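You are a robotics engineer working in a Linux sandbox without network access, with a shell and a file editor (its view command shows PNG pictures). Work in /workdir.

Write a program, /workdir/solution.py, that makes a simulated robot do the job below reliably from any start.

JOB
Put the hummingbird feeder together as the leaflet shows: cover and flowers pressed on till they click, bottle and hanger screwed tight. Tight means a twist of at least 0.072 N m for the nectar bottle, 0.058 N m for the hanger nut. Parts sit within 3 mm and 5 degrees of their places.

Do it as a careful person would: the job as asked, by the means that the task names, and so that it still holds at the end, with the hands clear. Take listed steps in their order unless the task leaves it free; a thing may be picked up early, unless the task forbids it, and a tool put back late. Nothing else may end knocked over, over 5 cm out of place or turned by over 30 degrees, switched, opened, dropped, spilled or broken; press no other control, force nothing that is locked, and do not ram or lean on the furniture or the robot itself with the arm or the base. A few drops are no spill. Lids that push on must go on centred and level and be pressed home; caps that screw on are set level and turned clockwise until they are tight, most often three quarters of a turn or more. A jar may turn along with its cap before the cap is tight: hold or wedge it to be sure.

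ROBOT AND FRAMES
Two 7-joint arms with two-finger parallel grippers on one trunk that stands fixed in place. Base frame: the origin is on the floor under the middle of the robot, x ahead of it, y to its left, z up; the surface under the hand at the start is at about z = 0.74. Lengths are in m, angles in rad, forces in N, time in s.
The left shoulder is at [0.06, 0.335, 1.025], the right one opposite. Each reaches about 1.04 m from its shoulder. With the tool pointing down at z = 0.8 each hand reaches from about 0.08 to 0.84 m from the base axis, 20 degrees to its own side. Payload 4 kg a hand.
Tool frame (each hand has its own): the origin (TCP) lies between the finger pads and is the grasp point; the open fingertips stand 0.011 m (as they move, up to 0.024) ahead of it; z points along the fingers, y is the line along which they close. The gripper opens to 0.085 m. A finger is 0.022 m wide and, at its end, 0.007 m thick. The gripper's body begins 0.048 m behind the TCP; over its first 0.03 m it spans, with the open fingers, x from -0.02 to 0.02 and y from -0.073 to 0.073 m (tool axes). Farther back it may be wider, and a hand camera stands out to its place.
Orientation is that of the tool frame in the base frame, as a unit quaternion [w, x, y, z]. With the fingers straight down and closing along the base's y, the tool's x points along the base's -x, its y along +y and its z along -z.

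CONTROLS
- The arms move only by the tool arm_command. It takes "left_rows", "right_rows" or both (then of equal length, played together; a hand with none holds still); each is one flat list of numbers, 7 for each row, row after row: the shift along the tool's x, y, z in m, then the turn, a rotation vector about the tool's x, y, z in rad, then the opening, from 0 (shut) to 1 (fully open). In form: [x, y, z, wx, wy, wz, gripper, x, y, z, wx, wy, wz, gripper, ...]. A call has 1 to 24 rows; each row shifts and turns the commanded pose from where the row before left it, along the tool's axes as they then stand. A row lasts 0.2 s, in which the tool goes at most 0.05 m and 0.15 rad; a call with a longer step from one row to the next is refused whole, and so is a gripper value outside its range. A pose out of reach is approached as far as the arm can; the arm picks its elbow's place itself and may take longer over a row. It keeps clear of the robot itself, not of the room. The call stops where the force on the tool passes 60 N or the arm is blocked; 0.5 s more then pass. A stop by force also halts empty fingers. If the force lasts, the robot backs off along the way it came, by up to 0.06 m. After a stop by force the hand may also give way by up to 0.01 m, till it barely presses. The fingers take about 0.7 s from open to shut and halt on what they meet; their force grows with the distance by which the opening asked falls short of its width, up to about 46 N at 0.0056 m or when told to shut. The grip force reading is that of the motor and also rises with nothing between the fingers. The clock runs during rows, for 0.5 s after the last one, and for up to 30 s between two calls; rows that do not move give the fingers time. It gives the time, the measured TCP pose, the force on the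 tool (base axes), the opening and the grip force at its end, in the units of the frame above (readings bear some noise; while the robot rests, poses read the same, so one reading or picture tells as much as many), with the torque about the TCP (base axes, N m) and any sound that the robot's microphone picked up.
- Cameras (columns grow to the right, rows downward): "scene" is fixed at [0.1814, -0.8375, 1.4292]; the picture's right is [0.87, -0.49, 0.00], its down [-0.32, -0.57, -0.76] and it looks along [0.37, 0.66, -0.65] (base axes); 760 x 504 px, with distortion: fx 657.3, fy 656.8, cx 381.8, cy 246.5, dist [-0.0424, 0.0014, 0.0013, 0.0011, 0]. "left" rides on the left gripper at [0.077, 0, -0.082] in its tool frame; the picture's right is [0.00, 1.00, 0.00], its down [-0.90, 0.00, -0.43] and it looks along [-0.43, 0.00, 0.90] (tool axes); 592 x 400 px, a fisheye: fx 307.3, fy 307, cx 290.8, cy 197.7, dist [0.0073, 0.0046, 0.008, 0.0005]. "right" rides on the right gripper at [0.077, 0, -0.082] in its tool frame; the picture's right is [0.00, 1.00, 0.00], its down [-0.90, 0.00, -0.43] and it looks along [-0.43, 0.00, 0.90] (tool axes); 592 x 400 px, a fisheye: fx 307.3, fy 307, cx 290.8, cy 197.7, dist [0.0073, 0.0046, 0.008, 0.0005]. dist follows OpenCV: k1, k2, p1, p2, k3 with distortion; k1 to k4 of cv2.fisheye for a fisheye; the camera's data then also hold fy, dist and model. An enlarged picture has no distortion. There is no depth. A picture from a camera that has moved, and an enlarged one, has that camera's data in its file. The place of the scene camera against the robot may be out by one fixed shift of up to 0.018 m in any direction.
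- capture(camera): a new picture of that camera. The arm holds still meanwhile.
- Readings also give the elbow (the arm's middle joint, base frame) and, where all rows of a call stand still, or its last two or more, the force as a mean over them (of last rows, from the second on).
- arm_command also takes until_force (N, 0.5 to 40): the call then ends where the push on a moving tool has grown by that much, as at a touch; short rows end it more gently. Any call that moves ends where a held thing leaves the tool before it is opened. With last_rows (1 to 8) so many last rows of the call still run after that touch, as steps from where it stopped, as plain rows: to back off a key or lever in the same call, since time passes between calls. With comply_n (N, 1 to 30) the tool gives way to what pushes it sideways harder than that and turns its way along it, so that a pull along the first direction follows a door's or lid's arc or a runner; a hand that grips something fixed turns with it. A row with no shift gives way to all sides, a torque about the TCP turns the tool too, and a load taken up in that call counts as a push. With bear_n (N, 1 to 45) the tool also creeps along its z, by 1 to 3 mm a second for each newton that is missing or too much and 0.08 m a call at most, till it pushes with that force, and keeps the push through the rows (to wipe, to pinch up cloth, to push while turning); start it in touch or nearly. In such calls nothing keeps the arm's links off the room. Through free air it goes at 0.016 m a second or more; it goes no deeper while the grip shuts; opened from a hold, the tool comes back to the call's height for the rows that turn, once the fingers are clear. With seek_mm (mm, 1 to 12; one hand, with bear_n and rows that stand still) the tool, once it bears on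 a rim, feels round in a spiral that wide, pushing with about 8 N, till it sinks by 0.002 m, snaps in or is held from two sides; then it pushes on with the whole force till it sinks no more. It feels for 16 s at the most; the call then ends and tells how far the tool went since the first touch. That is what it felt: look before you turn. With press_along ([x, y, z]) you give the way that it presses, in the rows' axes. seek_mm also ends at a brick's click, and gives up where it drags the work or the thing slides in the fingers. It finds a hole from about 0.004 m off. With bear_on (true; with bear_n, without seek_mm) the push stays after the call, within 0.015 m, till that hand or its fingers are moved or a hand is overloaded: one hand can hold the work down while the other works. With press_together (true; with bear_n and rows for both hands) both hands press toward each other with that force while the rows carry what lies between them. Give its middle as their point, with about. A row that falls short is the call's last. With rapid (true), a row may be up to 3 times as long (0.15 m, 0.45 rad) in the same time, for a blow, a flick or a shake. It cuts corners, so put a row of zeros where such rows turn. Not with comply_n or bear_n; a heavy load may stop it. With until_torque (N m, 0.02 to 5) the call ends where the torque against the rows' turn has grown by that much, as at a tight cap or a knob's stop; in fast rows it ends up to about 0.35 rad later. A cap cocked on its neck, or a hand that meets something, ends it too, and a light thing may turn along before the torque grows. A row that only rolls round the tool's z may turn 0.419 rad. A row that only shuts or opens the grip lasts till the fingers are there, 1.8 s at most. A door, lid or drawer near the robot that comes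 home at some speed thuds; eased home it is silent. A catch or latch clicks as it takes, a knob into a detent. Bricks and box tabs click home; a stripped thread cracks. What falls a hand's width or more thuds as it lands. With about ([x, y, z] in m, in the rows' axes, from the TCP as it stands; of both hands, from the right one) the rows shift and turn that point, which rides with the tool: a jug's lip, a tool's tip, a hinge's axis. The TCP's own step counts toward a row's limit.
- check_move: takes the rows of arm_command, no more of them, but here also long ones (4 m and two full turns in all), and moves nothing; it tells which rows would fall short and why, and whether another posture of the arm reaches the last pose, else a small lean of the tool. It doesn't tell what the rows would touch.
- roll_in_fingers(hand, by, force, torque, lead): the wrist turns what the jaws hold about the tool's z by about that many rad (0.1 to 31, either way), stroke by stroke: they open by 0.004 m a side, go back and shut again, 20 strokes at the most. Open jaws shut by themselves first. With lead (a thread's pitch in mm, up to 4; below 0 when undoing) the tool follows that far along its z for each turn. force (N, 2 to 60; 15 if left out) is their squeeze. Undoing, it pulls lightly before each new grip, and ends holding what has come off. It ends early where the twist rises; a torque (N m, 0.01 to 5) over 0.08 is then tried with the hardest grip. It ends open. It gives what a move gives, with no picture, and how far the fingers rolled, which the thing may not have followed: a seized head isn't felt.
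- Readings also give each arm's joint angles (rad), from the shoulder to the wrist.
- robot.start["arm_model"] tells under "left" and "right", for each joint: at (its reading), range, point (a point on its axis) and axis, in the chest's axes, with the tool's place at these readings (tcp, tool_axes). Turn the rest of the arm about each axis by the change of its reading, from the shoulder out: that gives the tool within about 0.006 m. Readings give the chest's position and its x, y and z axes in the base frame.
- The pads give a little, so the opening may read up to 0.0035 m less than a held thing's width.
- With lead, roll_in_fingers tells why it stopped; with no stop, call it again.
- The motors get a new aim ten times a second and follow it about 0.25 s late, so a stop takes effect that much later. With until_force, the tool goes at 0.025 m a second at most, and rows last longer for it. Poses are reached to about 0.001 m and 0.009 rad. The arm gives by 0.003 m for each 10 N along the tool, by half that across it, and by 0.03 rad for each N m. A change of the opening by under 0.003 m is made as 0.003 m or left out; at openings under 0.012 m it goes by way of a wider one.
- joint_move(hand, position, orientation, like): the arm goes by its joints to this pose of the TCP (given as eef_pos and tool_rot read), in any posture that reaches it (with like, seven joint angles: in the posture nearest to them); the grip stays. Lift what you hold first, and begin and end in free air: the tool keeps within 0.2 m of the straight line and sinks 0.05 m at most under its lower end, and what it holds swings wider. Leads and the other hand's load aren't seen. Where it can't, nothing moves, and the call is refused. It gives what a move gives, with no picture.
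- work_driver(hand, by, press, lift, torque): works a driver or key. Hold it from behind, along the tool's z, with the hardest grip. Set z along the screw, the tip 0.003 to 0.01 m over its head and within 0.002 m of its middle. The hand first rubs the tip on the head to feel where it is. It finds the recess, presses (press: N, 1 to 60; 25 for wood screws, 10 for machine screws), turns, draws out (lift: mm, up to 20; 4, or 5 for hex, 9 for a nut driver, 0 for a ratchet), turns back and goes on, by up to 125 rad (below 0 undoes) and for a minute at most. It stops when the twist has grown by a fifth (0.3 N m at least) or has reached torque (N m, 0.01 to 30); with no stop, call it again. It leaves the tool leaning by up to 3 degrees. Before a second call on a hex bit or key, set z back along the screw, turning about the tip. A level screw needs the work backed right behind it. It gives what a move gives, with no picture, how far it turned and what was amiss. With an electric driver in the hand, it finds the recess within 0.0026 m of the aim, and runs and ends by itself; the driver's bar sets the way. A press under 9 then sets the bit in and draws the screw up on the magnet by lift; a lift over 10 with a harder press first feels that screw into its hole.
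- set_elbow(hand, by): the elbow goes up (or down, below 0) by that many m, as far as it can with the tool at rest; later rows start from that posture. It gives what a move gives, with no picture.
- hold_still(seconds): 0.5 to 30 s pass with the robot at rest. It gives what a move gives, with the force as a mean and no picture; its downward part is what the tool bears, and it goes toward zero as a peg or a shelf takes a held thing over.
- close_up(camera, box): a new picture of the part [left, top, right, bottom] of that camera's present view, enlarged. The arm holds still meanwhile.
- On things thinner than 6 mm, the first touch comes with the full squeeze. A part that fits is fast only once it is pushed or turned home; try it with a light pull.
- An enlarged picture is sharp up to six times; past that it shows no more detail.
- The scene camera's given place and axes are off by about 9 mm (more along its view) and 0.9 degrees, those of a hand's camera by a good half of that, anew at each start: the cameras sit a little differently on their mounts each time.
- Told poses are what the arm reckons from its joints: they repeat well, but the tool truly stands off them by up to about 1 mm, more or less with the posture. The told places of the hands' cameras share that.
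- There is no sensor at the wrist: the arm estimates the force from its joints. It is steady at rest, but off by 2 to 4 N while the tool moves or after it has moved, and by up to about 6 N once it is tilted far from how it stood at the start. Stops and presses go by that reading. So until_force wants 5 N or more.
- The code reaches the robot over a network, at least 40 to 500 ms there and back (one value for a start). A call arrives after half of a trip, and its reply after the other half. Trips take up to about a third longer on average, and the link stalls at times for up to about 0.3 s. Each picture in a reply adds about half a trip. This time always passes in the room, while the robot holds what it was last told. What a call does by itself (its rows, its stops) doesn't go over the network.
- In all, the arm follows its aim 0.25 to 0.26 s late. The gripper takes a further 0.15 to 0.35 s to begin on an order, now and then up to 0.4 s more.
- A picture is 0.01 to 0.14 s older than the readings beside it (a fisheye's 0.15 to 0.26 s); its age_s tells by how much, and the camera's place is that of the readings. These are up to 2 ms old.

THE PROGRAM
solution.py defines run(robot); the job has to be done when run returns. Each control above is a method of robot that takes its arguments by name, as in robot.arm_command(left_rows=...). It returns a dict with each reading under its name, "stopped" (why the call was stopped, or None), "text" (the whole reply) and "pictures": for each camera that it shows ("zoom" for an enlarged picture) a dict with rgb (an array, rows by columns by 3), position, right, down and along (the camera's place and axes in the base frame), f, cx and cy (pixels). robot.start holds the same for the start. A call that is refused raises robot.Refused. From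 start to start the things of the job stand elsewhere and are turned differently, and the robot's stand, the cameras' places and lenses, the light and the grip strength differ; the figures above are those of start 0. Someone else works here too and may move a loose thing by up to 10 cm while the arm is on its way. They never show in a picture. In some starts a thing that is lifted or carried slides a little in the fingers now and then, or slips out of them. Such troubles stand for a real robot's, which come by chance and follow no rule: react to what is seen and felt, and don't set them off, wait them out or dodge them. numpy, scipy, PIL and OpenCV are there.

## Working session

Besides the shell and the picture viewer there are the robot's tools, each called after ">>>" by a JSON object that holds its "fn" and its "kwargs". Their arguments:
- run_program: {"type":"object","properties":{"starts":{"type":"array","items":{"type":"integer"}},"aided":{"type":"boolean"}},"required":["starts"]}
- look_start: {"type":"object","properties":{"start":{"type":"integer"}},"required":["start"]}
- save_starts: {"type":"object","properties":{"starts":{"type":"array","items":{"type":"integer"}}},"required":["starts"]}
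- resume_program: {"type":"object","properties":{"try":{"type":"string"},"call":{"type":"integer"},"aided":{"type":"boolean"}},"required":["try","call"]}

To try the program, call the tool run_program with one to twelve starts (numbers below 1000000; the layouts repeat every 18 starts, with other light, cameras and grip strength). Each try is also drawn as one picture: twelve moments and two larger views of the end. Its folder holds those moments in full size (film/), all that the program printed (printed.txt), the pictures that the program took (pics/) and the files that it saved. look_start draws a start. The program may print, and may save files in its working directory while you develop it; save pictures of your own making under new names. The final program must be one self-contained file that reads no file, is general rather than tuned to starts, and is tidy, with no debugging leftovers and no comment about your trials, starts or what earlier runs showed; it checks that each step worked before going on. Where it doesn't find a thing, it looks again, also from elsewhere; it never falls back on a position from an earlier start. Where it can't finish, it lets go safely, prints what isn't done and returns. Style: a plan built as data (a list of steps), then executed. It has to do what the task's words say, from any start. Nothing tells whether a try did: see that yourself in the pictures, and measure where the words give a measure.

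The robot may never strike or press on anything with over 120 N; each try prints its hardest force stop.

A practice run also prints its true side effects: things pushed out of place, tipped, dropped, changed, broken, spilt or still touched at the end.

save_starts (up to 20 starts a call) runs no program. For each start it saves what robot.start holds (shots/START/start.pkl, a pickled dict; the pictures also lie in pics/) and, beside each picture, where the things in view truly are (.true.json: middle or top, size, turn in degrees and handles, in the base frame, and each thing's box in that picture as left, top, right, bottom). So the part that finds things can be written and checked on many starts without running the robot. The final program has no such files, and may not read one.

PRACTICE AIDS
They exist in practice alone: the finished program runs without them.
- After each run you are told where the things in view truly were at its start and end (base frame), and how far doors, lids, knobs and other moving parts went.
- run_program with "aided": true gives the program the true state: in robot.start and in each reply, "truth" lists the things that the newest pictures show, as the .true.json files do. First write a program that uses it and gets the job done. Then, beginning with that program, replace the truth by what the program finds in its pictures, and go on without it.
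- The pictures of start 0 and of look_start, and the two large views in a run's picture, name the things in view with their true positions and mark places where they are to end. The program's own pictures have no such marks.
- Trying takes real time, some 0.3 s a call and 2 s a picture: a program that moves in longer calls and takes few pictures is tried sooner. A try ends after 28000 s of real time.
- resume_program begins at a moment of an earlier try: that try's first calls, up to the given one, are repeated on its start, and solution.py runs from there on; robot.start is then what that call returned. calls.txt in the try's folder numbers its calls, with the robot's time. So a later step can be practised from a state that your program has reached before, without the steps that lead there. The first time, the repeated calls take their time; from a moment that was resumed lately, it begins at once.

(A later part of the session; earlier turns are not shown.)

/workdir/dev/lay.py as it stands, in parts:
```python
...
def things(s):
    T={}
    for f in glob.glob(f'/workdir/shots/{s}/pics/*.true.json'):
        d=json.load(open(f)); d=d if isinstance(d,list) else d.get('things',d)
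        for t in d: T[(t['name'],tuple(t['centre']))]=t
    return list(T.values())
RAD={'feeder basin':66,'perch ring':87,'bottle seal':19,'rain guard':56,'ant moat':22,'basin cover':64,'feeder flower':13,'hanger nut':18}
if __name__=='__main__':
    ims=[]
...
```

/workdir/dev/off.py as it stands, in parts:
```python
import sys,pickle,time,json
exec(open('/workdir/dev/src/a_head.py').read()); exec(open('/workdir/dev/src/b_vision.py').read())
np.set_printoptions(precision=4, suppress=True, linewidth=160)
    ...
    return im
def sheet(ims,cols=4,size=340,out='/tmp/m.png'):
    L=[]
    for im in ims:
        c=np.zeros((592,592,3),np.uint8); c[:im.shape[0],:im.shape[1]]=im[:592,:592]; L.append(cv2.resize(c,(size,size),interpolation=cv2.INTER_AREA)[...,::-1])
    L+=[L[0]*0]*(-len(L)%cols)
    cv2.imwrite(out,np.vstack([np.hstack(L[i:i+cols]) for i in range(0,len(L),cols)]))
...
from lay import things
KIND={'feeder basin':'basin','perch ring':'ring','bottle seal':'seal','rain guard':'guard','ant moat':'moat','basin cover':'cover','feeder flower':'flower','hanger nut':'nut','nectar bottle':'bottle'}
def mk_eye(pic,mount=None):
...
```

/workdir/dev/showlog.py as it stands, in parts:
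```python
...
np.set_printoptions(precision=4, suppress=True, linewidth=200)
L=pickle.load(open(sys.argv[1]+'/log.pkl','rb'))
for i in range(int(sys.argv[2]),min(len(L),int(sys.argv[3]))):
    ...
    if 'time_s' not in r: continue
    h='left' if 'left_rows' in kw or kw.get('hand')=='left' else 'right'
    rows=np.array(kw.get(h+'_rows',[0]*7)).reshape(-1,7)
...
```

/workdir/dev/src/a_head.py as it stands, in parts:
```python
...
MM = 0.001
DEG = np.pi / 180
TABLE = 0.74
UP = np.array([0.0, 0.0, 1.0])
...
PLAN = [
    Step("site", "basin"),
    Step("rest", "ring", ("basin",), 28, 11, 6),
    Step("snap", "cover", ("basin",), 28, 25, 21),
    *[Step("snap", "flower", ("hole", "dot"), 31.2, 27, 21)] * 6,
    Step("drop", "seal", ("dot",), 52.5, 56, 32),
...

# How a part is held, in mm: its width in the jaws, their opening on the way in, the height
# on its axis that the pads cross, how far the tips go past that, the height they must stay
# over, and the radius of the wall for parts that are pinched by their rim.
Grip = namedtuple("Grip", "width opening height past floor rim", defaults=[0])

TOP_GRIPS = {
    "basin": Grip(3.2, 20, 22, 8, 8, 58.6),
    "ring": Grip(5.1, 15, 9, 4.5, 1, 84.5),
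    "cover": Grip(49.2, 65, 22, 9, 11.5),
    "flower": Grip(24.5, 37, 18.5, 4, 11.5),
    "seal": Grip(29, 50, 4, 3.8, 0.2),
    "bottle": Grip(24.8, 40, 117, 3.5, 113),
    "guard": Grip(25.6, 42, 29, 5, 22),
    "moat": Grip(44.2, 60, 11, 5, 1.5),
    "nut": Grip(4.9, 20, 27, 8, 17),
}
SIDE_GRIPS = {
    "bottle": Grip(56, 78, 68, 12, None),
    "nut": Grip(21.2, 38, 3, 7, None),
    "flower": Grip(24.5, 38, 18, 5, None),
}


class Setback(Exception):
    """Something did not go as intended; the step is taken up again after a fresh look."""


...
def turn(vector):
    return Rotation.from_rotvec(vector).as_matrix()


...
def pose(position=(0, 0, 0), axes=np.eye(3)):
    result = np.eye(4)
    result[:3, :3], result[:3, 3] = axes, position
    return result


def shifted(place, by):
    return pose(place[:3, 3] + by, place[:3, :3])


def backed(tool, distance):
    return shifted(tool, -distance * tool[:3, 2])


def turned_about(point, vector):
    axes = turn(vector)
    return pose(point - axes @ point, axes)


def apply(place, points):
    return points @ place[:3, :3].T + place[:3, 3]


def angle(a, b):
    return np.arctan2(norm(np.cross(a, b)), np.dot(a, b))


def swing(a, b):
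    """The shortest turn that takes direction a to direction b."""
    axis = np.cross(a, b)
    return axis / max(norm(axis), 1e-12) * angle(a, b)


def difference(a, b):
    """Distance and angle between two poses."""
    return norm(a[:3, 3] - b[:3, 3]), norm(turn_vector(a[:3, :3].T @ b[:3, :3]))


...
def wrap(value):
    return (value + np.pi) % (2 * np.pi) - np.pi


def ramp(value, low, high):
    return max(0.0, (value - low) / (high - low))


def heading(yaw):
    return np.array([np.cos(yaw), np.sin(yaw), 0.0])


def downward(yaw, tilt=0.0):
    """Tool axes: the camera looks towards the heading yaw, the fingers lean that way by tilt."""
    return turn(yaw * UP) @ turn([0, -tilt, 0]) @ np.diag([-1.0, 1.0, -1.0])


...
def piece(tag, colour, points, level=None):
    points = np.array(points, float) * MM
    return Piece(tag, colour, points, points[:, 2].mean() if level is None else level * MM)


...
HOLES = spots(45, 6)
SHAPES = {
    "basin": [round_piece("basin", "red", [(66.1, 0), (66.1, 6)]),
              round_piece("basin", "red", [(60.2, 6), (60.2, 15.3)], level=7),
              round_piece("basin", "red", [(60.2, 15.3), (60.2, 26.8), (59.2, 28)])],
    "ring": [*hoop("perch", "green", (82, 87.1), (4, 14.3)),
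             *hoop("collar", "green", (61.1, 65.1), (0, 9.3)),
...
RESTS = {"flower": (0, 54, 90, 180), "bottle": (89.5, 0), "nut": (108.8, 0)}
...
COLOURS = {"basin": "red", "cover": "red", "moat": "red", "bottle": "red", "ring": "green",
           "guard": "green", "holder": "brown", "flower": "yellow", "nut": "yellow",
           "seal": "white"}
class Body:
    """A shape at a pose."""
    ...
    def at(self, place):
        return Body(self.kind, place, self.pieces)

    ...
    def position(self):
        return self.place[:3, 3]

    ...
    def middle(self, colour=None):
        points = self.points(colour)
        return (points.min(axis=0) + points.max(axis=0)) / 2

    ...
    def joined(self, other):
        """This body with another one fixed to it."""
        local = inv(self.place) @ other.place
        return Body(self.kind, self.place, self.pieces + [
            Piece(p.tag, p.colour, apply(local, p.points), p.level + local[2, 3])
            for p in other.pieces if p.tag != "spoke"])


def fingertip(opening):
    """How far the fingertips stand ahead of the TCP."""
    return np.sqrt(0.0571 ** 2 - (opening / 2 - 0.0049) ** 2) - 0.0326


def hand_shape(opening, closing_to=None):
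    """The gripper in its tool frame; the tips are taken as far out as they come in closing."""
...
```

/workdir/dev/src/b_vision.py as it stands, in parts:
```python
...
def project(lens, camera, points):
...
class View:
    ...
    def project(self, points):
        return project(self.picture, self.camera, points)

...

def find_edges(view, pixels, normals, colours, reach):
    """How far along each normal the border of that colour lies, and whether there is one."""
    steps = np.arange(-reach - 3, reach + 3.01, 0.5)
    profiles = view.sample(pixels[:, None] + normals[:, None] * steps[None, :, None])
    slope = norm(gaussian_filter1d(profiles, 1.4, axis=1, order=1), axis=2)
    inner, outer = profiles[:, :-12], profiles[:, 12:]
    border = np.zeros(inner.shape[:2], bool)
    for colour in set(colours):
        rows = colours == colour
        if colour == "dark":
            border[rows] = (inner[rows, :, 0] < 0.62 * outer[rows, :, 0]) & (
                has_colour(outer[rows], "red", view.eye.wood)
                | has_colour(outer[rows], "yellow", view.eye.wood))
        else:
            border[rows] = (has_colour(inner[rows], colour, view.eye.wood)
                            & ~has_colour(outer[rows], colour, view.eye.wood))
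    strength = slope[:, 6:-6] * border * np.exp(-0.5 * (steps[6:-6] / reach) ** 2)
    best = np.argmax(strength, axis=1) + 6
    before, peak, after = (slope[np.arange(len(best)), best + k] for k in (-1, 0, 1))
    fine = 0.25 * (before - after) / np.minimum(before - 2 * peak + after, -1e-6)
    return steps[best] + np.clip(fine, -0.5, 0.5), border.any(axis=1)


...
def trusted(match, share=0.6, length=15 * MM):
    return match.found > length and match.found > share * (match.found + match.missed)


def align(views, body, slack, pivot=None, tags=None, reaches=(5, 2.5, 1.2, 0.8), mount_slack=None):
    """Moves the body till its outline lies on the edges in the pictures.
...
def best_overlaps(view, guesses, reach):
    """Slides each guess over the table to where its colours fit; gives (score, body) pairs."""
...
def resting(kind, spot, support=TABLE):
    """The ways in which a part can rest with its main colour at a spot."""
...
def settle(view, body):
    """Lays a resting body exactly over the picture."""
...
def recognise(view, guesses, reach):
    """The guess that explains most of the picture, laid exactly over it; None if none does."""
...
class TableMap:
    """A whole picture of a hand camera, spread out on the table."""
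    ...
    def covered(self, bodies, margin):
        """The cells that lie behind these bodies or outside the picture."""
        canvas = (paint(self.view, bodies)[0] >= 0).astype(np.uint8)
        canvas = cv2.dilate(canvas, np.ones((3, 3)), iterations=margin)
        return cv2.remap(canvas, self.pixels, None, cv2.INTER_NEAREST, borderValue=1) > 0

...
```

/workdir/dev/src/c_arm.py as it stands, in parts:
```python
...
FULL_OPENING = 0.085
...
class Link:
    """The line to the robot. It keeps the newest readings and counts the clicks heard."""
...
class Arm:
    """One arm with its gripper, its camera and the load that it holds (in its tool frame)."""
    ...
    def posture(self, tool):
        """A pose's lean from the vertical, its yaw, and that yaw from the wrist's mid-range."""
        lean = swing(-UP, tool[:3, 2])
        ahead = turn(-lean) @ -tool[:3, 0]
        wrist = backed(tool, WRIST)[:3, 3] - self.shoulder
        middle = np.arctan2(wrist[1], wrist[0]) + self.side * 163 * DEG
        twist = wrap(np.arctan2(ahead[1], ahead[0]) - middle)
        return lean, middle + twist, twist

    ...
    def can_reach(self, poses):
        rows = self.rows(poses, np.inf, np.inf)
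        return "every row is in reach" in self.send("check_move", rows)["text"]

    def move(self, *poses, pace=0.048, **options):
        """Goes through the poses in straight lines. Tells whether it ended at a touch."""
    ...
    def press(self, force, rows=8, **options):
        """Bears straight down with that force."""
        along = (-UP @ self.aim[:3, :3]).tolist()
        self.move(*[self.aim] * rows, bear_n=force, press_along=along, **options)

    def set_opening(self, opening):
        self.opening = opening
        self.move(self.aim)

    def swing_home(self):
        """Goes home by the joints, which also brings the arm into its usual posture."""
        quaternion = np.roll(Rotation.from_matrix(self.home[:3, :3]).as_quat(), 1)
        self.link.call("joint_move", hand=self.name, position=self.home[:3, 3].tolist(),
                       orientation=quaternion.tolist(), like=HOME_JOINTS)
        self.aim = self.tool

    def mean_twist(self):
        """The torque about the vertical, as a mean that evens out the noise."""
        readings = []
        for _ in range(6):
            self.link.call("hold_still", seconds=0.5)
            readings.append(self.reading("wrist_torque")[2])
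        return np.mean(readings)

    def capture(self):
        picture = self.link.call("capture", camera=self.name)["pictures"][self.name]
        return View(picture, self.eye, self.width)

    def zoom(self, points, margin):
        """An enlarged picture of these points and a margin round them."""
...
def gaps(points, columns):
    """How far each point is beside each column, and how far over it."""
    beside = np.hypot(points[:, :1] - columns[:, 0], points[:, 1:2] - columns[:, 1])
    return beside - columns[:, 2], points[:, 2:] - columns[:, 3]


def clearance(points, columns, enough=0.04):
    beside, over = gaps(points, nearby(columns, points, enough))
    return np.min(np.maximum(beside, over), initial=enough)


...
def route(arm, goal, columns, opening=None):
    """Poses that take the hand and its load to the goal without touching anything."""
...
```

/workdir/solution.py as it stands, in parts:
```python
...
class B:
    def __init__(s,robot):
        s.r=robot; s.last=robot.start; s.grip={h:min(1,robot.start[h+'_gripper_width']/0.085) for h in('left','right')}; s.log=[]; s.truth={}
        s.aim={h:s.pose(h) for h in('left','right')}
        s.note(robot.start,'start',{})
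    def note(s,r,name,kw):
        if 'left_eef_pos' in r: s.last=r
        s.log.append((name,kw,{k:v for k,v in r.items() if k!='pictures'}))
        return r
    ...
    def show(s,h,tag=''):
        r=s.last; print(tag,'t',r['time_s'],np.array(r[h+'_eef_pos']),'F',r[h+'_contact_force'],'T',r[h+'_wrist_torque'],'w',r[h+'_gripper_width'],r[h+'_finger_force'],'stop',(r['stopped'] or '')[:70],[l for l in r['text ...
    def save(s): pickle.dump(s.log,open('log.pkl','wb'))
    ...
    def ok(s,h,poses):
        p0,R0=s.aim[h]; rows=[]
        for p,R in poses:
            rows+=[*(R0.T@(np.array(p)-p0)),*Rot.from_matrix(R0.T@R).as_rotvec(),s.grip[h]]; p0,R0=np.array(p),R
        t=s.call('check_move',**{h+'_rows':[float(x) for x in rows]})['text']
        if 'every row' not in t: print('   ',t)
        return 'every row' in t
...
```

```bash
cd /workdir; python - <<'E'
s=open('/workdir/dev/src/a_head.py').read()
a=s.index('# How a part is held'); b=s.index('class Setback')
s=s[:a]+'''# How a part is held, in mm: its width in the jaws, their opening on the way in, the height
# on its axis that the pads cross, how far the tips go past that, the height they must stay
# over, the radius of the wall if it is pinched by its rim, and the opening asked to hold it.
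Grip = namedtuple("Grip", "width opening height past floor rim shut", defaults=[None, 0, 0])

TOP_GRIPS = {
    "basin": Grip(3.2, 20, 22, 8, 8, rim=58.6),
    "ring": Grip(5.1, 16, 9, 4.5, 1, rim=84.5),
    "cover": Grip(49.2, 63, 22, 9, 11.5),
    "flower": Grip(24, 35, 18.5, 4, 11.5),
    "seal": Grip(33, 48, 4, 3.6, 0.2, shut=29),
    "bottle": Grip(24.4, 40, 117, 3.5, 113),
    "guard": Grip(25.6, 42, 29, 5, 22),
    "moat": Grip(44.2, 58, 11, 5, 1.5),
    "nut": Grip(4.9, 38, 27, 8, 17),
}
SIDE_GRIPS = {"bottle": Grip(56, 74, 68, 12), "nut": Grip(21.2, 35, 3, 7)}

ATTEMPTS = 6


'''+s[b:]
s=s.replace('''def downward(yaw''','''def ahead_of(tool):
    """The level direction in which the hand's camera looks."""
    return turn(swing(tool[:3, 2], -UP)) @ -tool[:3, 0]


def downward(yaw''')
open('/workdir/dev/src/a_head.py','w').write(s)
s=open('/workdir/dev/src/c_arm.py').read()
s=s.replace('''        lean = swing(-UP, tool[:3, 2])
        ahead = turn(-lean) @ -tool[:3, 0]
''','''        ahead = ahead_of(tool)
''').replace("return lean, middle + twist, twist","return swing(-UP, tool[:3, 2]), middle + twist, twist")
open('/workdir/dev/src/c_arm.py','w').write(s)
E
cat > dev/src/d_bench.py <<'E'
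# ------------------------------------------------------------------------------ the bench

YAWS = np.arange(24) * 15 * DEG

# Places from which the left hand surveys the table, as x, y, yaw and tilt; the right hand
# takes their mirror images. Those after the first two serve when a part is still missing.
LOOK_OUTS = [(0.64, 0.27, 5, 18), (0.46, 0.30, 5, 0), (0.50, 0.16, 75, 0), (0.60, 0.36, 150, 0),
             (0.42, 0.10, 170, 0), (0.68, 0.12, 10, 15)]

# A way to do something: the arm travels to the stage and goes on through the poses.
Option = namedtuple("Option", "cost arm stage poses detail", defaults=[(), None])


def vantage(point, yaw, distance, slant):
    """The tool pose whose camera sees the point from that far and that slant from above."""
    axes = downward(yaw, max(0.0, slant - 28 * DEG))
    camera = point + distance * (np.cos(slant) * UP - np.sin(slant) * heading(yaw))
    return pose(camera - axes @ CAMERA[:3, 3], axes)


def holding(load, yaw, foot, up=None):
    """The tool pose that stands the load upright (or with its direction up) at that point."""
    axes = downward(yaw)
    axes = turn(swing(axes @ (load.axis if up is None else up), UP)) @ axes
    return pose(foot - axes @ load.position, axes)


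def grasps(part, grip):
    """The tool poses for a grip on a part, each with a cost for being askew."""
    sideways = grip.floor is None
    if sideways:
        slants = range(60, 121, 6) if part.kind == "bottle" else range(78, 121, 6)
    elif part.kind == "flower" and part.tilt > 10 * DEG:
        slants = range(-180, 180, 9)
    else:
        slants = range(-24, 25, 6)
    spins = {"nut": (90, 270) if sideways else (0, 180),
             "ring": [30 + 60 * k + d for k in range(6) for d in (-12, 0, 12)]}
    for spin, slant in itertools.product(spins.get(part.kind, range(0, 360, 15)), slants):
        frame = part.place @ pose(axes=turn(spin * DEG * UP))
        axes = frame[:3, :3] @ turn([0, slant * DEG, 0]) @ downward(0)
        tilt, askew = angle(axes[:, 2], -UP), abs(slant - 90 * sideways) * DEG
        if tilt > 56 * DEG or abs(axes[2, 1]) > 0.3:
            continue
        past = grip.past
        if not sideways and askew < 25 * DEG:
            past = min(past, (grip.height - grip.floor - 11 * np.sin(askew)) / np.cos(askew))
        for rim in {grip.rim, -grip.rim}:
            point = apply(frame, np.array([0, rim, grip.height]) * MM)
            tool = backed(pose(point, axes), fingertip(grip.width * MM) - past * MM)
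            yield 2 * askew + 0.5 * tilt + 2 * abs(axes[2, 1]), tool


class Bench:
    """The things on the table as last seen, and the two arms that handle them."""

    def __init__(self, robot):
        self.link = Link(robot)
        self.arms = [Arm(self.link, name) for name in ("left", "right")]
        self.things = []

    def other(self, arm):
        return self.arms[arm is self.arms[0]]

    def all_of(self, kind):
        return [body for body in self.things if body.kind == kind]

    def replace(self, old, new):
        self.things[self.things.index(old)] = new
        return new

    def columns(self, arm=None, without=()):
        """What stands in the way of an arm."""
        bodies = [body for body in self.things if body not in without]
        if arm and self.other(arm).load:
            bodies.append(Body("hand", self.other(arm).tool, hand_shape(self.other(arm).width)))
        return np.vstack([np.zeros((0, 4))] + [body.columns() for body in bodies])

    # Getting about

    def travel(self, arm, goal):
        arm.move(*route(arm, goal, self.columns(arm)))

    def park(self, arm):
        if difference(arm.tool, arm.home)[0] > 0.02:
            self.travel(arm, arm.home)

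    def approach(self, options, points, without=(), room=0.008, opening=None):
        """Takes the best option that leaves the points room and is in reach, up to its stage."""
        obstacles = {arm: self.columns(arm, without) for arm in self.arms}
        ranked = []
        for option in options:
            arm, poses = option.arm, [option.stage, *option.poses]
            strain = max(map(arm.strain, poses))
            if strain >= 1:
                continue
            clouds = [apply(tool, points) for tool in poses]
            gap = min(clearance(cloud, obstacles[arm]) for cloud in clouds)
            if gap > room / 8 and min(cloud[:, 2].min() for cloud in clouds) > TABLE - MM / 2:
                effort = (0.3 * difference(arm.aim, option.stage)[0]
                          + 0.06 * abs(arm.posture(arm.aim)[1] - arm.posture(option.stage)[1]))
                ranked.append((option.cost + strain + 2 * ramp(gap, room, 0) + effort, option))
        refused = []
        for _, option in sorted(ranked, key=lambda entry: entry[0]):
            arm, stage = option.arm, option.stage
            if len(refused) > 15 or any(arm is other and difference(stage, tool)[1] < 12 * DEG
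                                        for other, tool in refused):
                continue
            path = route(arm, stage, self.columns(arm), opening)
            if arm.can_reach([*path[::-1 - len(path) // 14][::-1], *option.poses]):
                if not self.other(arm).load:
                    self.park(self.other(arm))
                arm.opening = opening or arm.opening
                arm.move(*path)
                return option
            refused.append((arm, stage))
        raise Setback("no free way within reach")

    # Looking

    def survey(self, wanted):
        """Finds the wanted things anew. Gives each with the picture that it was found in."""
        sightings = {}
        for number, (x, y, yaw, tilt) in enumerate(LOOK_OUTS):
            for arm in self.arms:
                if number < 2 or wanted - Counter(body.kind for body in self.things):
                    self.park(self.other(arm))
                    arm.opening = FULL_OPENING
                    self.travel(arm, pose((x, y * arm.side, 1.06),
                                          downward(yaw * arm.side * DEG, tilt * DEG)))
                    sightings.update(self.scan(arm, wanted))
        return sightings

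    def scan(self, arm, wanted):
        """Looks closely at each patch of colour that no known thing accounts for."""
        chart = TableMap(arm.capture())
        leaflet = chart.leaflet()
        self.things += [leaflet] if leaflet else []
        cut = cv2.dilate(chart.hidden.astype(np.uint8), np.ones((3, 3))) > 0
        for colour in dict.fromkeys(COLOURS.values()):
            tried = chart.hidden | chart.covered(self.all_of("leaflet"), 4)
            while True:
                missing = wanted - Counter(body.kind for body in self.things)
                kinds = [kind for kind in missing if COLOURS[kind] == colour]
                known = [body for body in self.things if body.kind != "leaflet"
                         and (colour, body.kind) != ("white", "flower")]
                patches = chart.patches(colour, tried | chart.covered(known, 3))
                if not (kinds and patches):
                    break
                found = None if (patches[0] & cut).any() else self.examine(arm, patches[0], kinds)
                if found:
                    self.things.append(found[0])
                    yield found
                else:
                    tried = tried | patches[0]

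    def examine(self, arm, patch, kinds):
        """Which of these parts makes a patch of colour, and the picture that shows it."""
        spot = GRID[patch].mean(axis=0)
        size = norm(GRID[patch] - spot, axis=1).max()
        if size > 0.2:
            return None
        view = arm.zoom(GRID[patch], 0.1 if "bottle" in kinds and size < 0.06 else 0.03)
        guesses = [guess for kind in kinds for guess in resting(kind, spot)]
        body = recognise(view, guesses, max(0.03, 0.6 * size))
        if body is None or any(norm(body.middle() - twin.middle()) < 0.015
                               for twin in self.all_of(body.kind)):
            return None
        return body, view

    def calibrate(self, arm, target):
        """Finds how the camera sits on its mount from pictures of a thing from all round."""
        views = []
        bearing = arm.posture(pose(target.position, downward(0)))
        for twist, distance, slant in ((-120, 0.3, 45), (-40, 0.2, 15), (40, 0.32, 3),
                                       (120, 0.21, 28)):
            options = [
                Option(abs(aside) / 40 + more * 4 + abs(steeper) / 20, arm, vantage(
                    target.middle(), bearing[1] - bearing[2] + (twist + aside) * arm.side * DEG,
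                    distance + more, (slant + steeper) * DEG))
                for aside in (-20, 0, 20) for more in (0, 0.06) for steeper in (-15, 0, 15)]
            self.approach(options, arm.points(), room=0.04)
            views.append(arm.zoom(target.points(), 0.015))
        match = align(views, target, (8, 8, 1, 0.1, 0.1, 0.01), reaches=(12, 5, 2.5, 1.2, 0.8),
                      mount_slack=(5, 5, 5, 0.6, 0.6, 0.6))
        if not trusted(match, 0.7):
            arm.eye.mount = np.eye(4)
            raise Setback(f"the {arm.name} camera's pictures do not agree")
        arm.eye.calibrated = True

    def locate(self, arm, part):
        """Measures a part from just over it."""
        view = arm.zoom(part.points(), 0.02)
        if self.other(arm).load:
            match = align([view], part, (4, 4, 0.3, 2, 2, 4))
            seen = match.body if trusted(match, 0.4) else None
        else:
            seen = recognise(view, [part] + resting(part.kind, part.middle(COLOURS[part.kind])), 0.02)
        if seen is None:
            raise Setback(f"the {part.kind} is no longer where it was")
        return self.replace(part, seen)

    # Handling

    def reach_for(self, part, grip, arms):
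        options = [Option(cost, arm, backed(tool, 0.06), [backed(tool, 0.025), tool])
                   for cost, tool in grasps(part, grip) for arm in arms]
        hand = hand_shape(grip.opening * MM, grip.width * MM)
        return self.approach(options, np.vstack([piece.points for piece in hand]), [part],
                             opening=grip.opening * MM)

    def pick(self, part, arms):
        """Closes a hand on the part, by its side if it is a lying bottle or nut."""
        arm = self.reach_for(part, grip_for(part), arms).arm
        part = self.locate(arm, part)
        grip = grip_for(part)
        grasp = self.reach_for(part, grip, [arm]).poses[-1]
        arm.move(grasp, until_force=10)
        if difference(arm.tool, grasp)[0] > 2.5 * MM:
            raise Setback(f"the fingers met something on their way to the {part.kind}")
        arm.set_opening(grip.shut * MM)
        if abs(arm.width / MM - grip.width) > min(3.2, 0.7 * grip.width):
            raise Setback(f"the fingers missed the {part.kind}")
        self.things.remove(part)
        arm.load, arm.grip = part.at(inv(arm.tool) @ part.place), grip
        return arm

    def draw_out(self, arm):
        """Slides the load out from under anything that overhangs it."""
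        points, columns = arm.held.points() + 3 * MM * UP, self.columns(arm)
        if clearance(points, columns[columns[:, 3] > points[:, 2].max()]) < 1.5 * MM:
            shift = max(map(heading, YAWS), key=lambda way: clearance(points + 0.02 * way, columns))
            if clearance(points + 0.02 * shift, columns) > 1.5 * MM:
                raised = shifted(arm.aim, 3 * MM * UP)
                arm.move(raised, shifted(raised, 0.02 * shift), pace=0.005)

    def release(self, arm, distance=0.05):
        """Opens the fingers and draws them back. Gives the part as it was held last."""
        part, arm.load = arm.held, None
        arm.set_opening(arm.grip.opening * MM)
        arm.move(backed(arm.aim, distance))
        return part

    def open_spots(self, without=()):
        """Spots well inside the area that the things span, with the room round each."""
        cells = GRID[::5, ::5].reshape(-1, 3) * [1, 1, 0] + TABLE * UP
        columns = self.columns(without=without)
        area = cv2.convexHull(self.columns()[:, :2].astype(np.float32))
        return [(cell, gaps(cell[None], columns)[0].min()) for cell in cells
                if cv2.pointPolygonTest(area, tuple(cell[:2]), True) > 0.045]

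    def put_down(self, arm, places=None):
        """Sets the load on the table, as nearly upright as the hand can."""
        load = arm.load
        slant = angle(load.axis, -UP)
        tilt = min(RESTS.get(load.kind, (0,)),
                   key=lambda rest: rest + 999 * (abs(slant - rest * DEG) > 55 * DEG)) * DEG
        up = turn(swing(load.axis, -UP) * tilt / max(slant, 1e-9)) @ load.axis
        if places is None:
            here, size = arm.held.middle(), norm(load.points() - load.middle(), axis=1).max()
            spots_near = sorted((norm(cell - here) + max(0, size + 0.05 - room) * 3, *cell)
                                for cell, room in self.open_spots() if room > size + 0.012)
            places = [np.array(entry[1:]) for entry in spots_near[:120:8]]
        options = []
        for (rank, place), yaw in itertools.product(enumerate(places), YAWS):
            tool = holding(load, yaw, place, up)
            set_down = load.at(tool @ load.place)
            shift = [*(place - set_down.middle())[:2], TABLE - set_down.points()[:, 2].min()]
            tool = shifted(tool, shift)
            options.append(Option(rank / 20, arm, shifted(tool, 0.025 * UP),
                                  [tool, backed(tool, 0.05)]))
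        final = self.approach(options, arm.points(arm.grip.opening * MM), room=0.02).poses[0]
        arm.move(shifted(final, -8 * MM * UP), until_force=5, pace=0.004)
        self.things.append(self.release(arm))
        return self.things[-1]

    def hand_over(self, giver, feeder):
        """Holds the load upright over free table for the other hand to take from above."""
        taker, load = self.other(giver), giver.load
        top = TOP_GRIPS[load.kind].height * MM + 0.08
        options = []
        for x, y, height in itertools.product(np.arange(0.38, 0.64, 0.06), np.arange(-0.2, 0.3, 0.1),
                                              (0.87, 0.92, 1.0)):
            foot = np.array([x, y * giver.side, height - giver.grip.height * MM])
            waiting = pose(foot + top * UP, downward(taker.side * 163 * DEG))
            if norm((foot - feeder.position)[:2]) > 0.17 and taker.strain(waiting) < 0.7:
                for yaw in giver.side * np.arange(90, 151, 15) * DEG:
                    tool = holding(load, yaw, foot)
                    options.append(Option(6 * height + taker.strain(waiting), giver, tool,
                                          [backed(tool, 0.1)]))
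        self.approach(options, giver.points(FULL_OPENING), room=0.04)
        self.things.append(giver.held)
        self.pick(self.things[-1], [taker])
        self.release(giver, 0.1)
        self.park(giver)
        return taker


def grip_for(part):
    lying = part.tilt > 45 * DEG and part.kind in SIDE_GRIPS
    return (SIDE_GRIPS if lying else TOP_GRIPS)[part.kind]


E
cat > dev/src/e_job.py <<'E'
# -------------------------------------------------------------------------------- the job

class Job:
    """Works through the plan. The basin grows into the feeder as parts are joined to it."""

    def __init__(self, robot):
        self.bench = Bench(robot)
        self.steps = list(PLAN)
        self.filled = []

    @property
    def feeder(self):
        if not self.bench.all_of("basin"):
            raise Setback("the basin is not to be seen")
        return self.bench.all_of("basin")[0]

    def work(self):
        setbacks, surveyed = 0, False
        while self.steps and setbacks < ATTEMPTS:
            step = self.steps[0]
            try:
                if not surveyed:
                    self.take_stock()
                    surveyed = True
                (self.site if step.action == "site" else self.fit)(step)
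                self.steps.pop(0)
                setbacks = 0
            except Setback as setback:
                print(f"{step.kind}: {setback}")
                setbacks, surveyed = setbacks + 1, False

    def clear_hands(self):
        """Sets down what the hands hold and takes them home."""
        bench = self.bench
        for arm in sorted(bench.arms, key=lambda arm: -arm.tool[2, 3]):
            if arm.load:
                bench.put_down(arm)
            elif arm.opening < arm.width + MM:
                arm.set_opening(min(arm.width + 0.012, FULL_OPENING))
            bench.park(arm)

    def take_stock(self):
        """Finds all that is still needed; the first time, the cameras are calibrated as well."""
        bench = self.bench
        if bench.things:
            self.clear_hands()
        for arm in bench.arms:
            arm.swing_home()
        wanted = Counter([step.kind for step in self.steps] + ["holder"]) | Counter(["basin"])
        built = [body for body in bench.all_of("basin") if len(body.pieces) > len(SHAPES["basin"])]
        bench.things = bench.all_of("leaflet")[-4:] + built
        if built:
            self.find_feeder()
        sightings = bench.survey(wanted)
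        for arm in bench.arms:
            if not arm.eye.calibrated:
                bench.calibrate(arm, self.feeder)
                for body, view in sightings.items():
                    if view.eye is arm.eye:
                        bench.replace(body, recognise(view, resting(
                            body.kind, body.middle(COLOURS[body.kind])), 0.015) or body)

    def find_feeder(self):
        """Looks for the partly built feeder from high over the place where it stood."""
        bench, feeder = self.bench, self.feeder
        for arm in bench.arms:
            arm.opening = FULL_OPENING
            bench.approach([Option(0, arm, vantage(feeder.position, yaw, 0.4, slant * DEG))
                            for yaw in YAWS for slant in (10, 20)], arm.points())
            view, seen = arm.zoom(feeder.points(), 0.11), feeder
            for reach in (0.11, 0.02):
                guesses = [seen.at(seen.place @ pose(axes=turn(yaw * UP)))
                           for yaw in np.arange(0, 360, 6) * DEG]
                seen = best_overlaps(view, guesses, reach)[0][1]
            match = settle(view, seen)
            if trusted(match, 0.45):
                return bench.replace(feeder, match.body)
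        raise Setback("the feeder is not to be seen")

    def site(self, step):
        """Shifts the basin if the ring has no room round it or a hand cannot work over it."""
        bench, basin = self.bench, self.feeder
        rings = bench.all_of("ring")
        ring_columns = np.vstack([[[9, 9, 0, 0]]] + [ring.columns() for ring in rings])

        def suits(spot, room, margin):
            return (room > 0.092 + margin and gaps(spot[None], ring_columns)[0].min() > 0.07 + margin
                    and all(norm((spot - arm.shoulder)[:2]) < 0.655 - margin
                            and -arm.side * spot[1] < 0.16 for arm in bench.arms))

        others = bench.columns(without=[basin, *rings])
        if not suits(basin.position, gaps(basin.position[None], others)[0].min(), 0):
            places = [spot for spot, room in bench.open_spots([basin, *rings])
                      if suits(spot, room, 0.004)]
            if not places:
                raise Setback("there is no room for the feeder")
            places.sort(key=lambda spot: norm(spot - basin.position))
            arm = bench.pick(basin, bench.arms)
            bench.locate(arm, bench.put_down(arm, places[:6]))

    def fit(self, step):
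        bench = self.bench
        arm = self.fetch(step.kind)
        seat = self.insert(arm, step)
        if step.action == "snap":
            self.snap(arm, step)
        elif step.action == "screw":
            self.screw(arm, step)
        self.inspect(arm, bench.release(arm), seat, step)

    def fetch(self, kind):
        """Gives the arm that holds such a part from above."""
        bench = self.bench
        for _ in range(4):
            parts = bench.all_of(kind)
            if not parts:
                raise Setback(f"no {kind} is to be seen")
            part = min(parts, key=lambda body: norm(body.position - self.feeder.position))
            arm = bench.pick(part, bench.arms)
            bench.draw_out(arm)
            if arm.grip.floor is None:
                return bench.hand_over(arm, self.feeder)
            if angle(arm.load.axis, -UP) < 26 * DEG:
                return arm
            bench.put_down(arm)
        raise Setback(f"the {kind} will not stand up")

    def seat_point(self, seat, height):
        point = apply(self.feeder.place, np.array([*seat, 0]) * MM)
        return np.array([*point[:2], TABLE + height * MM])

    @staticmethod
    def height(arm):
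        """The height of the load's foot over the table, in mm."""
        return (arm.held.position[2] - TABLE) / MM

    def insert(self, arm, step):
        """Lowers the load onto its seat till it touches. Gives the seat."""
        bench = self.bench
        seats = [(0, 0)]
        if step.kind == "flower":
            seats = [tuple(hole) for hole in HOLES if tuple(hole) not in self.filled]
        aside = min(norm(arm.load.at(np.eye(4)).points()[:, :2], axis=1).max(), 0.064) + 0.016
        lowest = step.clear + 3 if step.action == "drop" else step.seat
        options = []
        for seat, yaw in itertools.product(seats, YAWS):
            stage = holding(arm.load, yaw, self.seat_point(seat, step.clear + 25))
            turns = (0, np.pi / 2, np.pi) if step.action == "screw" else (0,)
            poses = [holding(arm.load, yaw - by, self.seat_point(seat, lowest)) for by in turns]
            options.append(Option(0, arm, shifted(stage, aside * (step.kind != "ring") * heading(yaw)),
                                  poses + [backed(poses[-1], 0.05)], (seat, yaw)))
        hand = hand_shape(arm.grip.opening * MM, arm.grip.width * MM)
        choice = bench.approach(options, np.vstack([piece.points for piece in hand]), room=0.004)
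        seat, yaw = choice.detail
        for feel in (False, True):
            self.measure(arm, step)
            over = self.seat_point(seat, step.clear + 5)
            arm.move(holding(arm.load, yaw, over + 0.02 * UP), holding(arm.load, yaw, over), pace=0.02)
            for _ in range(2):
                error = (over - arm.held.position) * [1, 1, 0]
                if norm(error) > 0.3 * MM:
                    arm.move(shifted(arm.aim, error))
            arm.move(shifted(arm.aim, (step.seat - step.clear - 10) * MM * UP), until_force=6,
                     pace=0.005)
            if feel and self.height(arm) > step.entered:
                arm.press(12, seek_mm=4)
            if self.height(arm) < step.entered:
                return seat
            arm.move(shifted(arm.aim, (choice.stage - arm.aim)[2, 3] * UP), choice.stage)
        raise Setback(f"the {step.kind} does not go in")

    def measure(self, arm, step):
        """Measures the load in the fingers and the feeder under it in one picture."""
        held, feeder = arm.held, self.feeder
        guide = Body("guide", feeder.place, [p for p in feeder.pieces if p.tag in step.guide])
        view = arm.zoom(np.vstack([held.points(), guide.points()]), 0.01)
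        if not arm.grip.shut:
            pivot = backed(view.tool, arm.grip.past * MM - fingertip(arm.width))
            match = align([view], held, (4, 1, 0.1, 1, 3, 8), pivot)
            if not trusted(match, 0.45):
                raise Setback(f"the {step.kind} has shifted in the fingers")
            held = match.body
            arm.load = held.at(inv(view.tool) @ held.place)
        view.screens.append(held)
        match = align([view], feeder, (5, 5, 0.1, 0.02, 0.02, 3), feeder.place, step.guide,
                      (8, 4, 2, 1, 0.8))
        if not trusted(match, 0.5):
            raise Setback("the feeder is no longer where it was")
        self.bench.replace(feeder, match.body)

    def snap(self, arm, step):
        """Presses harder and harder till the part clicks."""
        link = self.bench.link
        clicks = link.clicks
        for force in (14, 24, 34, 45):
            arm.press(force)
            if link.clicks > clicks:
                break
        arm.press(1)

    def screw(self, arm, step):
        """Turns by half turns till the part is down, goes no deeper and takes the torque."""
        push, stalls = 10, 0
        for _ in range(12):
            before, start = self.height(arm), arm.aim
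            axis = arm.held.position
            stroke = [turned_about(axis, -by * UP) @ start for by in np.linspace(0, np.pi, 24)[1:]]
            arm.move(*stroke, bear_n=push)
            stalled = before - self.height(arm) < 0.35
            home = self.height(arm) < step.seat + 3
            twist = arm.mean_twist() if stalled and home else 0
            arm.press(1)
            load, arm.load = arm.load, None
            arm.set_opening(arm.grip.opening * MM)
            if stalled and home:
                twist -= arm.mean_twist()
                if twist > 1.5 * step.twist:
                    arm.load = load
                    return
                push += 4
            stalls += stalled and not home
            if stalls > 2:
                break
            start = arm.aim
            arm.move(*[turned_about(axis, by * UP) @ start for by in np.linspace(0, np.pi, 24)[1:]])
            arm.set_opening(0)
            arm.load = load
        raise Setback(f"the {step.kind} does not screw down")

    def inspect(self, arm, part, seat, step):
        """Checks that the part sits in its place and joins it to the feeder."""
        axes = turn(swing(part.axis, UP)) @ part.place[:3, :3]
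        seated = part.at(pose(self.seat_point(seat, step.seat), axes))
        view = arm.zoom(seated.points(), 0.01)
        match = align([view], seated, (3, 3, 0.1, 0.1, 0.1, 5))
        if not trusted(match, 0.4) or norm(match.body.position - seated.position) > 3.5 * MM:
            raise Setback(f"the {step.kind} is not in its place")
        self.bench.replace(self.feeder, self.feeder.joined(seated.at(pose(
            seated.position, match.body.place[:3, :3]))))
        if step.kind == "flower":
            self.filled.append(seat)


def run(robot):
    job = Job(robot)
    job.work()
    try:
        job.clear_hands()
    except Setback as setback:
        print(f"while clearing the hands: {setback}")
    if job.steps:
        print("Not done:", ", ".join(step.kind for step in job.steps))
    else:
        print("The feeder is together.")
E
cat > dev/wrap.py <<'E'


# DEV WRAPPER
import pickle as _pk, traceback as _tb
_run=run
class _Rec:
    def __init__(s,robot):
        s.r=robot; s.Refused=robot.Refused; s.start=robot.start
        s.log=[('start',{},robot.start)]; s.n=0
    def __getattr__(s,name):
        def f(**kw):
            try: r=getattr(s.r,name)(**kw)
            except s.Refused as e:
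                s.log.append((name,kw,str(e))); raise
            s.n+=1
            q=dict(r); q['pictures']={c:{k:(cv2.imencode('.png',v)[1] if k=='rgb' else v) for k,v in p.items()} for c,p in r.get('pictures',{}).items()}
            s.log.append((name,kw,q)); return r
        return f
def run(robot):
    rec=_Rec(robot)
    try: _run(rec)
    except Exception: print(_tb.format_exc()[-900:])
    print('calls',rec.n,'time',[r['time_s'] for n,k,r in rec.log if isinstance(r,dict) and 'time_s' in r][-1])
    _pk.dump(rec.log,open('log.pkl','wb'))
E
cat > dev/build.sh <<'E'
#!/bin/bash
cd /workdir; cat dev/src/[a-e]_*.py > dev/clean.py
if [ "$1" = clean ]; then cp dev/clean.py solution.py; else cat dev/clean.py dev/wrap.py $1 > solution.py; fi
python -c "import ast;ast.parse(open('solution.py').read())" && wc -l solution.py
E
chmod +x dev/build.sh; dev/build.sh; which pyflakes; python -m pyflakes --version
```

```text
1445 solution.pywhich: no pyflakes in (/usr/local/sbin:/usr/local/bin:/usr/sbin:/usr/bin:/sbin:/bin)
python3.13: No module named pyflakes
```

```bash
cd /workdir; cat > dev/replay.py <<'E'
"""usage: exec this; then rp=Replay(run_dir); the run's own code is loaded unless new=True"""
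import sys,pickle,time,json,glob,copy
import numpy as np, cv2
np.set_printoptions(precision=4, suppress=True, linewidth=160)
class End(BaseException): pass
def load(run):
    d=glob.glob(f'/workdir/runs/{run}*')[0]; L=pickle.load(open(d+'/log.pkl','rb'))
    return d,L
def unpack(r):
    q=dict(r); q['pictures']={c:{k:(cv2.imdecode(v,1) if k=='rgb' and v.ndim<3 else v) for k,v in p.items()} for c,p in r.get('pictures',{}).items()}; return q
class Replay:
    class Refused(Exception): pass
    def __init__(s,L,loose=False): s.L=L; s.i=0; s.start=L[0][2]; s.last=s.start; s.loose=loose
    def __getattr__(s,name):
        def f(**kw):
            if s.i+1>=len(s.L): raise End('log ends')
            n,k,r=s.L[s.i+1]
            if n!=name:
                raise End(f'diverged at {s.i+1}: {name} vs {n}')
            s.i+=1
            if isinstance(r,str): raise s.Refused(r)
            s.last=unpack(r); return s.last
        return f
def code(d,new=False):
    src=open('/workdir/dev/clean.py' if new else d+'/solution.py').read().split('# DEV WRAPPER')[0]
    G={}; exec(compile(src,'/workdir/dev/clean.py' if new else d+'/solution.py','exec'),G); return G
KIND={'feeder basin':'basin','perch ring':'ring','bottle seal':'seal','rain guard':'guard','ant moat':'moat','basin cover':'cover','feeder flower':'flower','hanger nut':'nut','nectar bottle':'bottle','flower holder':'holder','leaflet':'leaflet'}
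CZ={'basin':14,'ring':7.3,'seal':4,'guard':17,'moat':9.8,'cover':15.8,'flower':11.2,'nut':19.7,'bottle':82,'holder':9}
def sheet(ims,cols=4,size=340,out='/tmp/m.png'):
    L=[]
    for im in ims:
        c=np.zeros((592,592,3),np.uint8); c[:im.shape[0],:im.shape[1]]=im[:592,:592]; L.append(cv2.resize(c,(size,size),interpolation=cv2.INTER_AREA)[...,::-1])
    L+=[L[0]*0]*(-len(L)%cols)
    cv2.imwrite(out,np.vstack([np.hstack(L[i:i+cols]) for i in range(0,len(L),cols)]))
def overlay(G,view,body,tags=None,im=None):
    im=view.picture['rgb'].copy() if im is None else im
    try: pts,n,c=G['outline'](view,body,tags)
    except Exception: return im
    if len(pts):
        px=view.project(pts); off,seen=G['find_edges'](view,px,n,c,3)
        for p,s in zip(px,seen): cv2.circle(im,tuple(np.round(p*16).astype(int)),20,(0,255,255) if s else (255,0,255),-1,cv2.LINE_AA,shift=4)
    return im
def replay(run,new=False,verbose=1,hook=None):
    d,L=load(run); G=code(d,new); rp=Replay(L); ims={}; ev=[]
    al=G['align']
    def align(views,body,slack,pivot=None,tags=None,*a,**k):
        m=al(views,body,slack,pivot,tags,*a,**k); b=m.body; who=sys._getframe(1).f_code.co_name
        if who=='settle': who=sys._getframe(3).f_code.co_name
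        n=getattr(views[-1],'n',rp.i); err=None; tt=''
        T=[t for t in (L[n][2].get('truth') or []) if KIND.get(t['name'])==b.kind]
        c=G['apply'](b.place,np.array([0,0,CZ.get(b.kind,0)/1000]))
        if T:
            t=min(T,key=lambda t:np.linalg.norm(t['centre']-c)); err=(c-t['centre'])*1000; tt=f"err {np.round(err,1)} tilt {t['tilt']}"
        mv=(b.position-body.position)*1000
        if who=='measure' and tags is None: mv=mv@views[0].tool[:3,:3]
        line=f"{n} {who} {b.kind} {np.round(b.position,3)} tilt {np.degrees(b.tilt):.1f} moved {np.round(mv,1)} fit {m.found*1000:.0f}/{m.missed*1000:.0f} {tt}"
        ev.append(dict(n=n,who=who,kind=b.kind,err=err,m=m,line=line,views=views,tags=tags,body=body,slack=slack,pivot=pivot))
        if verbose>1 or verbose and who in('measure','locate','inspect','calibrate','find_feeder'): print(line)
        return m
    G['align']=align
    vi=G['View'].__init__
    def init(s,*a,**k): vi(s,*a,**k); s.n=rp.i
    G['View'].__init__=init
    G['print']=lambda *a:print(f'>>> [{rp.i}]',*a)
    if hook: hook(G,rp)
    try: G['run'](rp)
    except End as e: print(e)
    return G,L,ev
def show(G,L,ev,ns,cols=4,size=380):
    ims=[]
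    for n in ns:
        p=list(unpack(L[n][2])['pictures'].values())[0]; im=p['rgb'].copy()
        for e in ev:
            for v in e['views']:
                if v.n==n:
                    sc=v.screens; 
                    if e['tags'] is None: v.screens=sc[:1]
                    overlay(G,v,e['m'].body,e['tags'],im); v.screens=sc
        cv2.putText(im,str(n),(8,30),0,1,(255,255,255),2); ims.append(im)
    sheet(ims,cols,size)
def calls(L,a=0,b=None):
    for i,(n,k,r) in list(enumerate(L))[a:b]:
        if isinstance(r,str): print(i,n,'REFUSED',r[:150]); continue
        h='left' if 'left_rows' in k or k.get('hand')=='left' or k.get('camera')=='left' else 'right'
        o={x:y for x,y in k.items() if 'rows' not in x and x not in('press_along','position','orientation','like','box')}
        if h+'_eef_pos' in r: print(i,n[:4],h[0],len(k.get(h+'_rows',[]))//7,o or '',r['time_s'],r[h+'_eef_pos'],r[h+'_contact_force'],r[h+'_wrist_torque'][2],'w',r[h+'_gripper_width'],(r['stopped'] or '').split('):')[-1][:40],r.get('heard',''))
        else: print(i,n,h[0],r['text'][:110] if n=='check_move' and 'every' not in r['text'] else '')
if __name__=='__main__':
    G,L,ev=replay(sys.argv[1],verbose=int(sys.argv[2]) if len(sys.argv)>2 else 1)
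E
```

```text
(no output)
```

>>> {"fn": "run_program", "kwargs": {"starts": [0], "aided": true}}

```text
start 0: the program ran to its end; ended at 647 s after 501 calls; force stops 0; side effects: none; picture: runs/018_start0/film.png
truly, at the start (base frame, m): feeder basin middle [0.565, -0.093, 0.754], turned 106.0 degrees; perch ring middle [0.592, 0.154, 0.747], turned -82.0 degrees; bottle seal middle [0.348, 0.043, 0.744], turned 19.0 degrees; rain guard middle [0.555, -0.487, 0.757], turned 106.0 degrees; ant moat middle [0.36, 0.14, 0.75], turned -116.0 degrees; basin cover middle [0.59, -0.272, 0.756], turned -98.0 degrees; feeder flower middle [0.421, -0.021, 0.751], turned -92.0 degrees; feeder flower middle [0.332, -0.085, 0.751], turned -121.0 degrees; feeder flower middle [0.335, -0.404, 0.751], turned -162.0 degrees; feeder flower middle [0.443, -0.129, 0.751], turned 30.0 degrees; feeder flower middle [0.373, -0.132, 0.751], turned 9.0 degrees; feeder flower middle [0.45, -0.075, 0.751], turned -143.0 degrees; nectar bottle middle [0.389, 0.348, 0.769], turned 166.0 degrees; hanger nut middle [0.513, 0.368, 0.748], turned -44.0 degrees; flower holder middle [0.435, -0.295, 0.749], turned -90.0 degrees; leaflet middle [0.81, -0.142, 0.873], turned -88.0 degrees
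truly, at the end (base frame, m): feeder basin middle [0.558, -0.08, 0.754], turned 107.0 degrees; perch ring middle [0.592, 0.154, 0.747], turned -82.0 degrees; bottle seal middle [0.348, 0.043, 0.744], turned 19.0 degrees; rain guard middle [0.555, -0.487, 0.757], turned 106.0 degrees; ant moat middle [0.36, 0.14, 0.75], turned -116.0 degrees; basin cover middle [0.59, -0.272, 0.756], turned -98.0 degrees; feeder flower middle [0.421, -0.021, 0.751], turned -92.0 degrees; feeder flower middle [0.332, -0.085, 0.751], turned -121.0 degrees; feeder flower middle [0.335, -0.404, 0.751], turned -162.0 degrees; feeder flower middle [0.443, -0.129, 0.751], turned 30.0 degrees; feeder flower middle [0.373, -0.132, 0.751], turned 9.0 degrees; feeder flower middle [0.45, -0.075, 0.751], turned -143.0 degrees; nectar bottle middle [0.389, 0.348, 0.769], turned 166.0 degrees; hanger nut middle [0.513, 0.368, 0.748], turned -44.0 degrees; flower holder middle [0.435, -0.295, 0.749], turned -90.0 degrees
ring: the ring is no longer where it was
ring: no ring is to be seen
ring: no ring is to be seen
ring: no ring is to be seen
ring: no ring is to be seen
ring: no ring is to be seen
Not done: ring, cover, flower, flower, flower, flower, flower, flower, seal, bottle, guard, moat, nut
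calls 501 time 647.0
```

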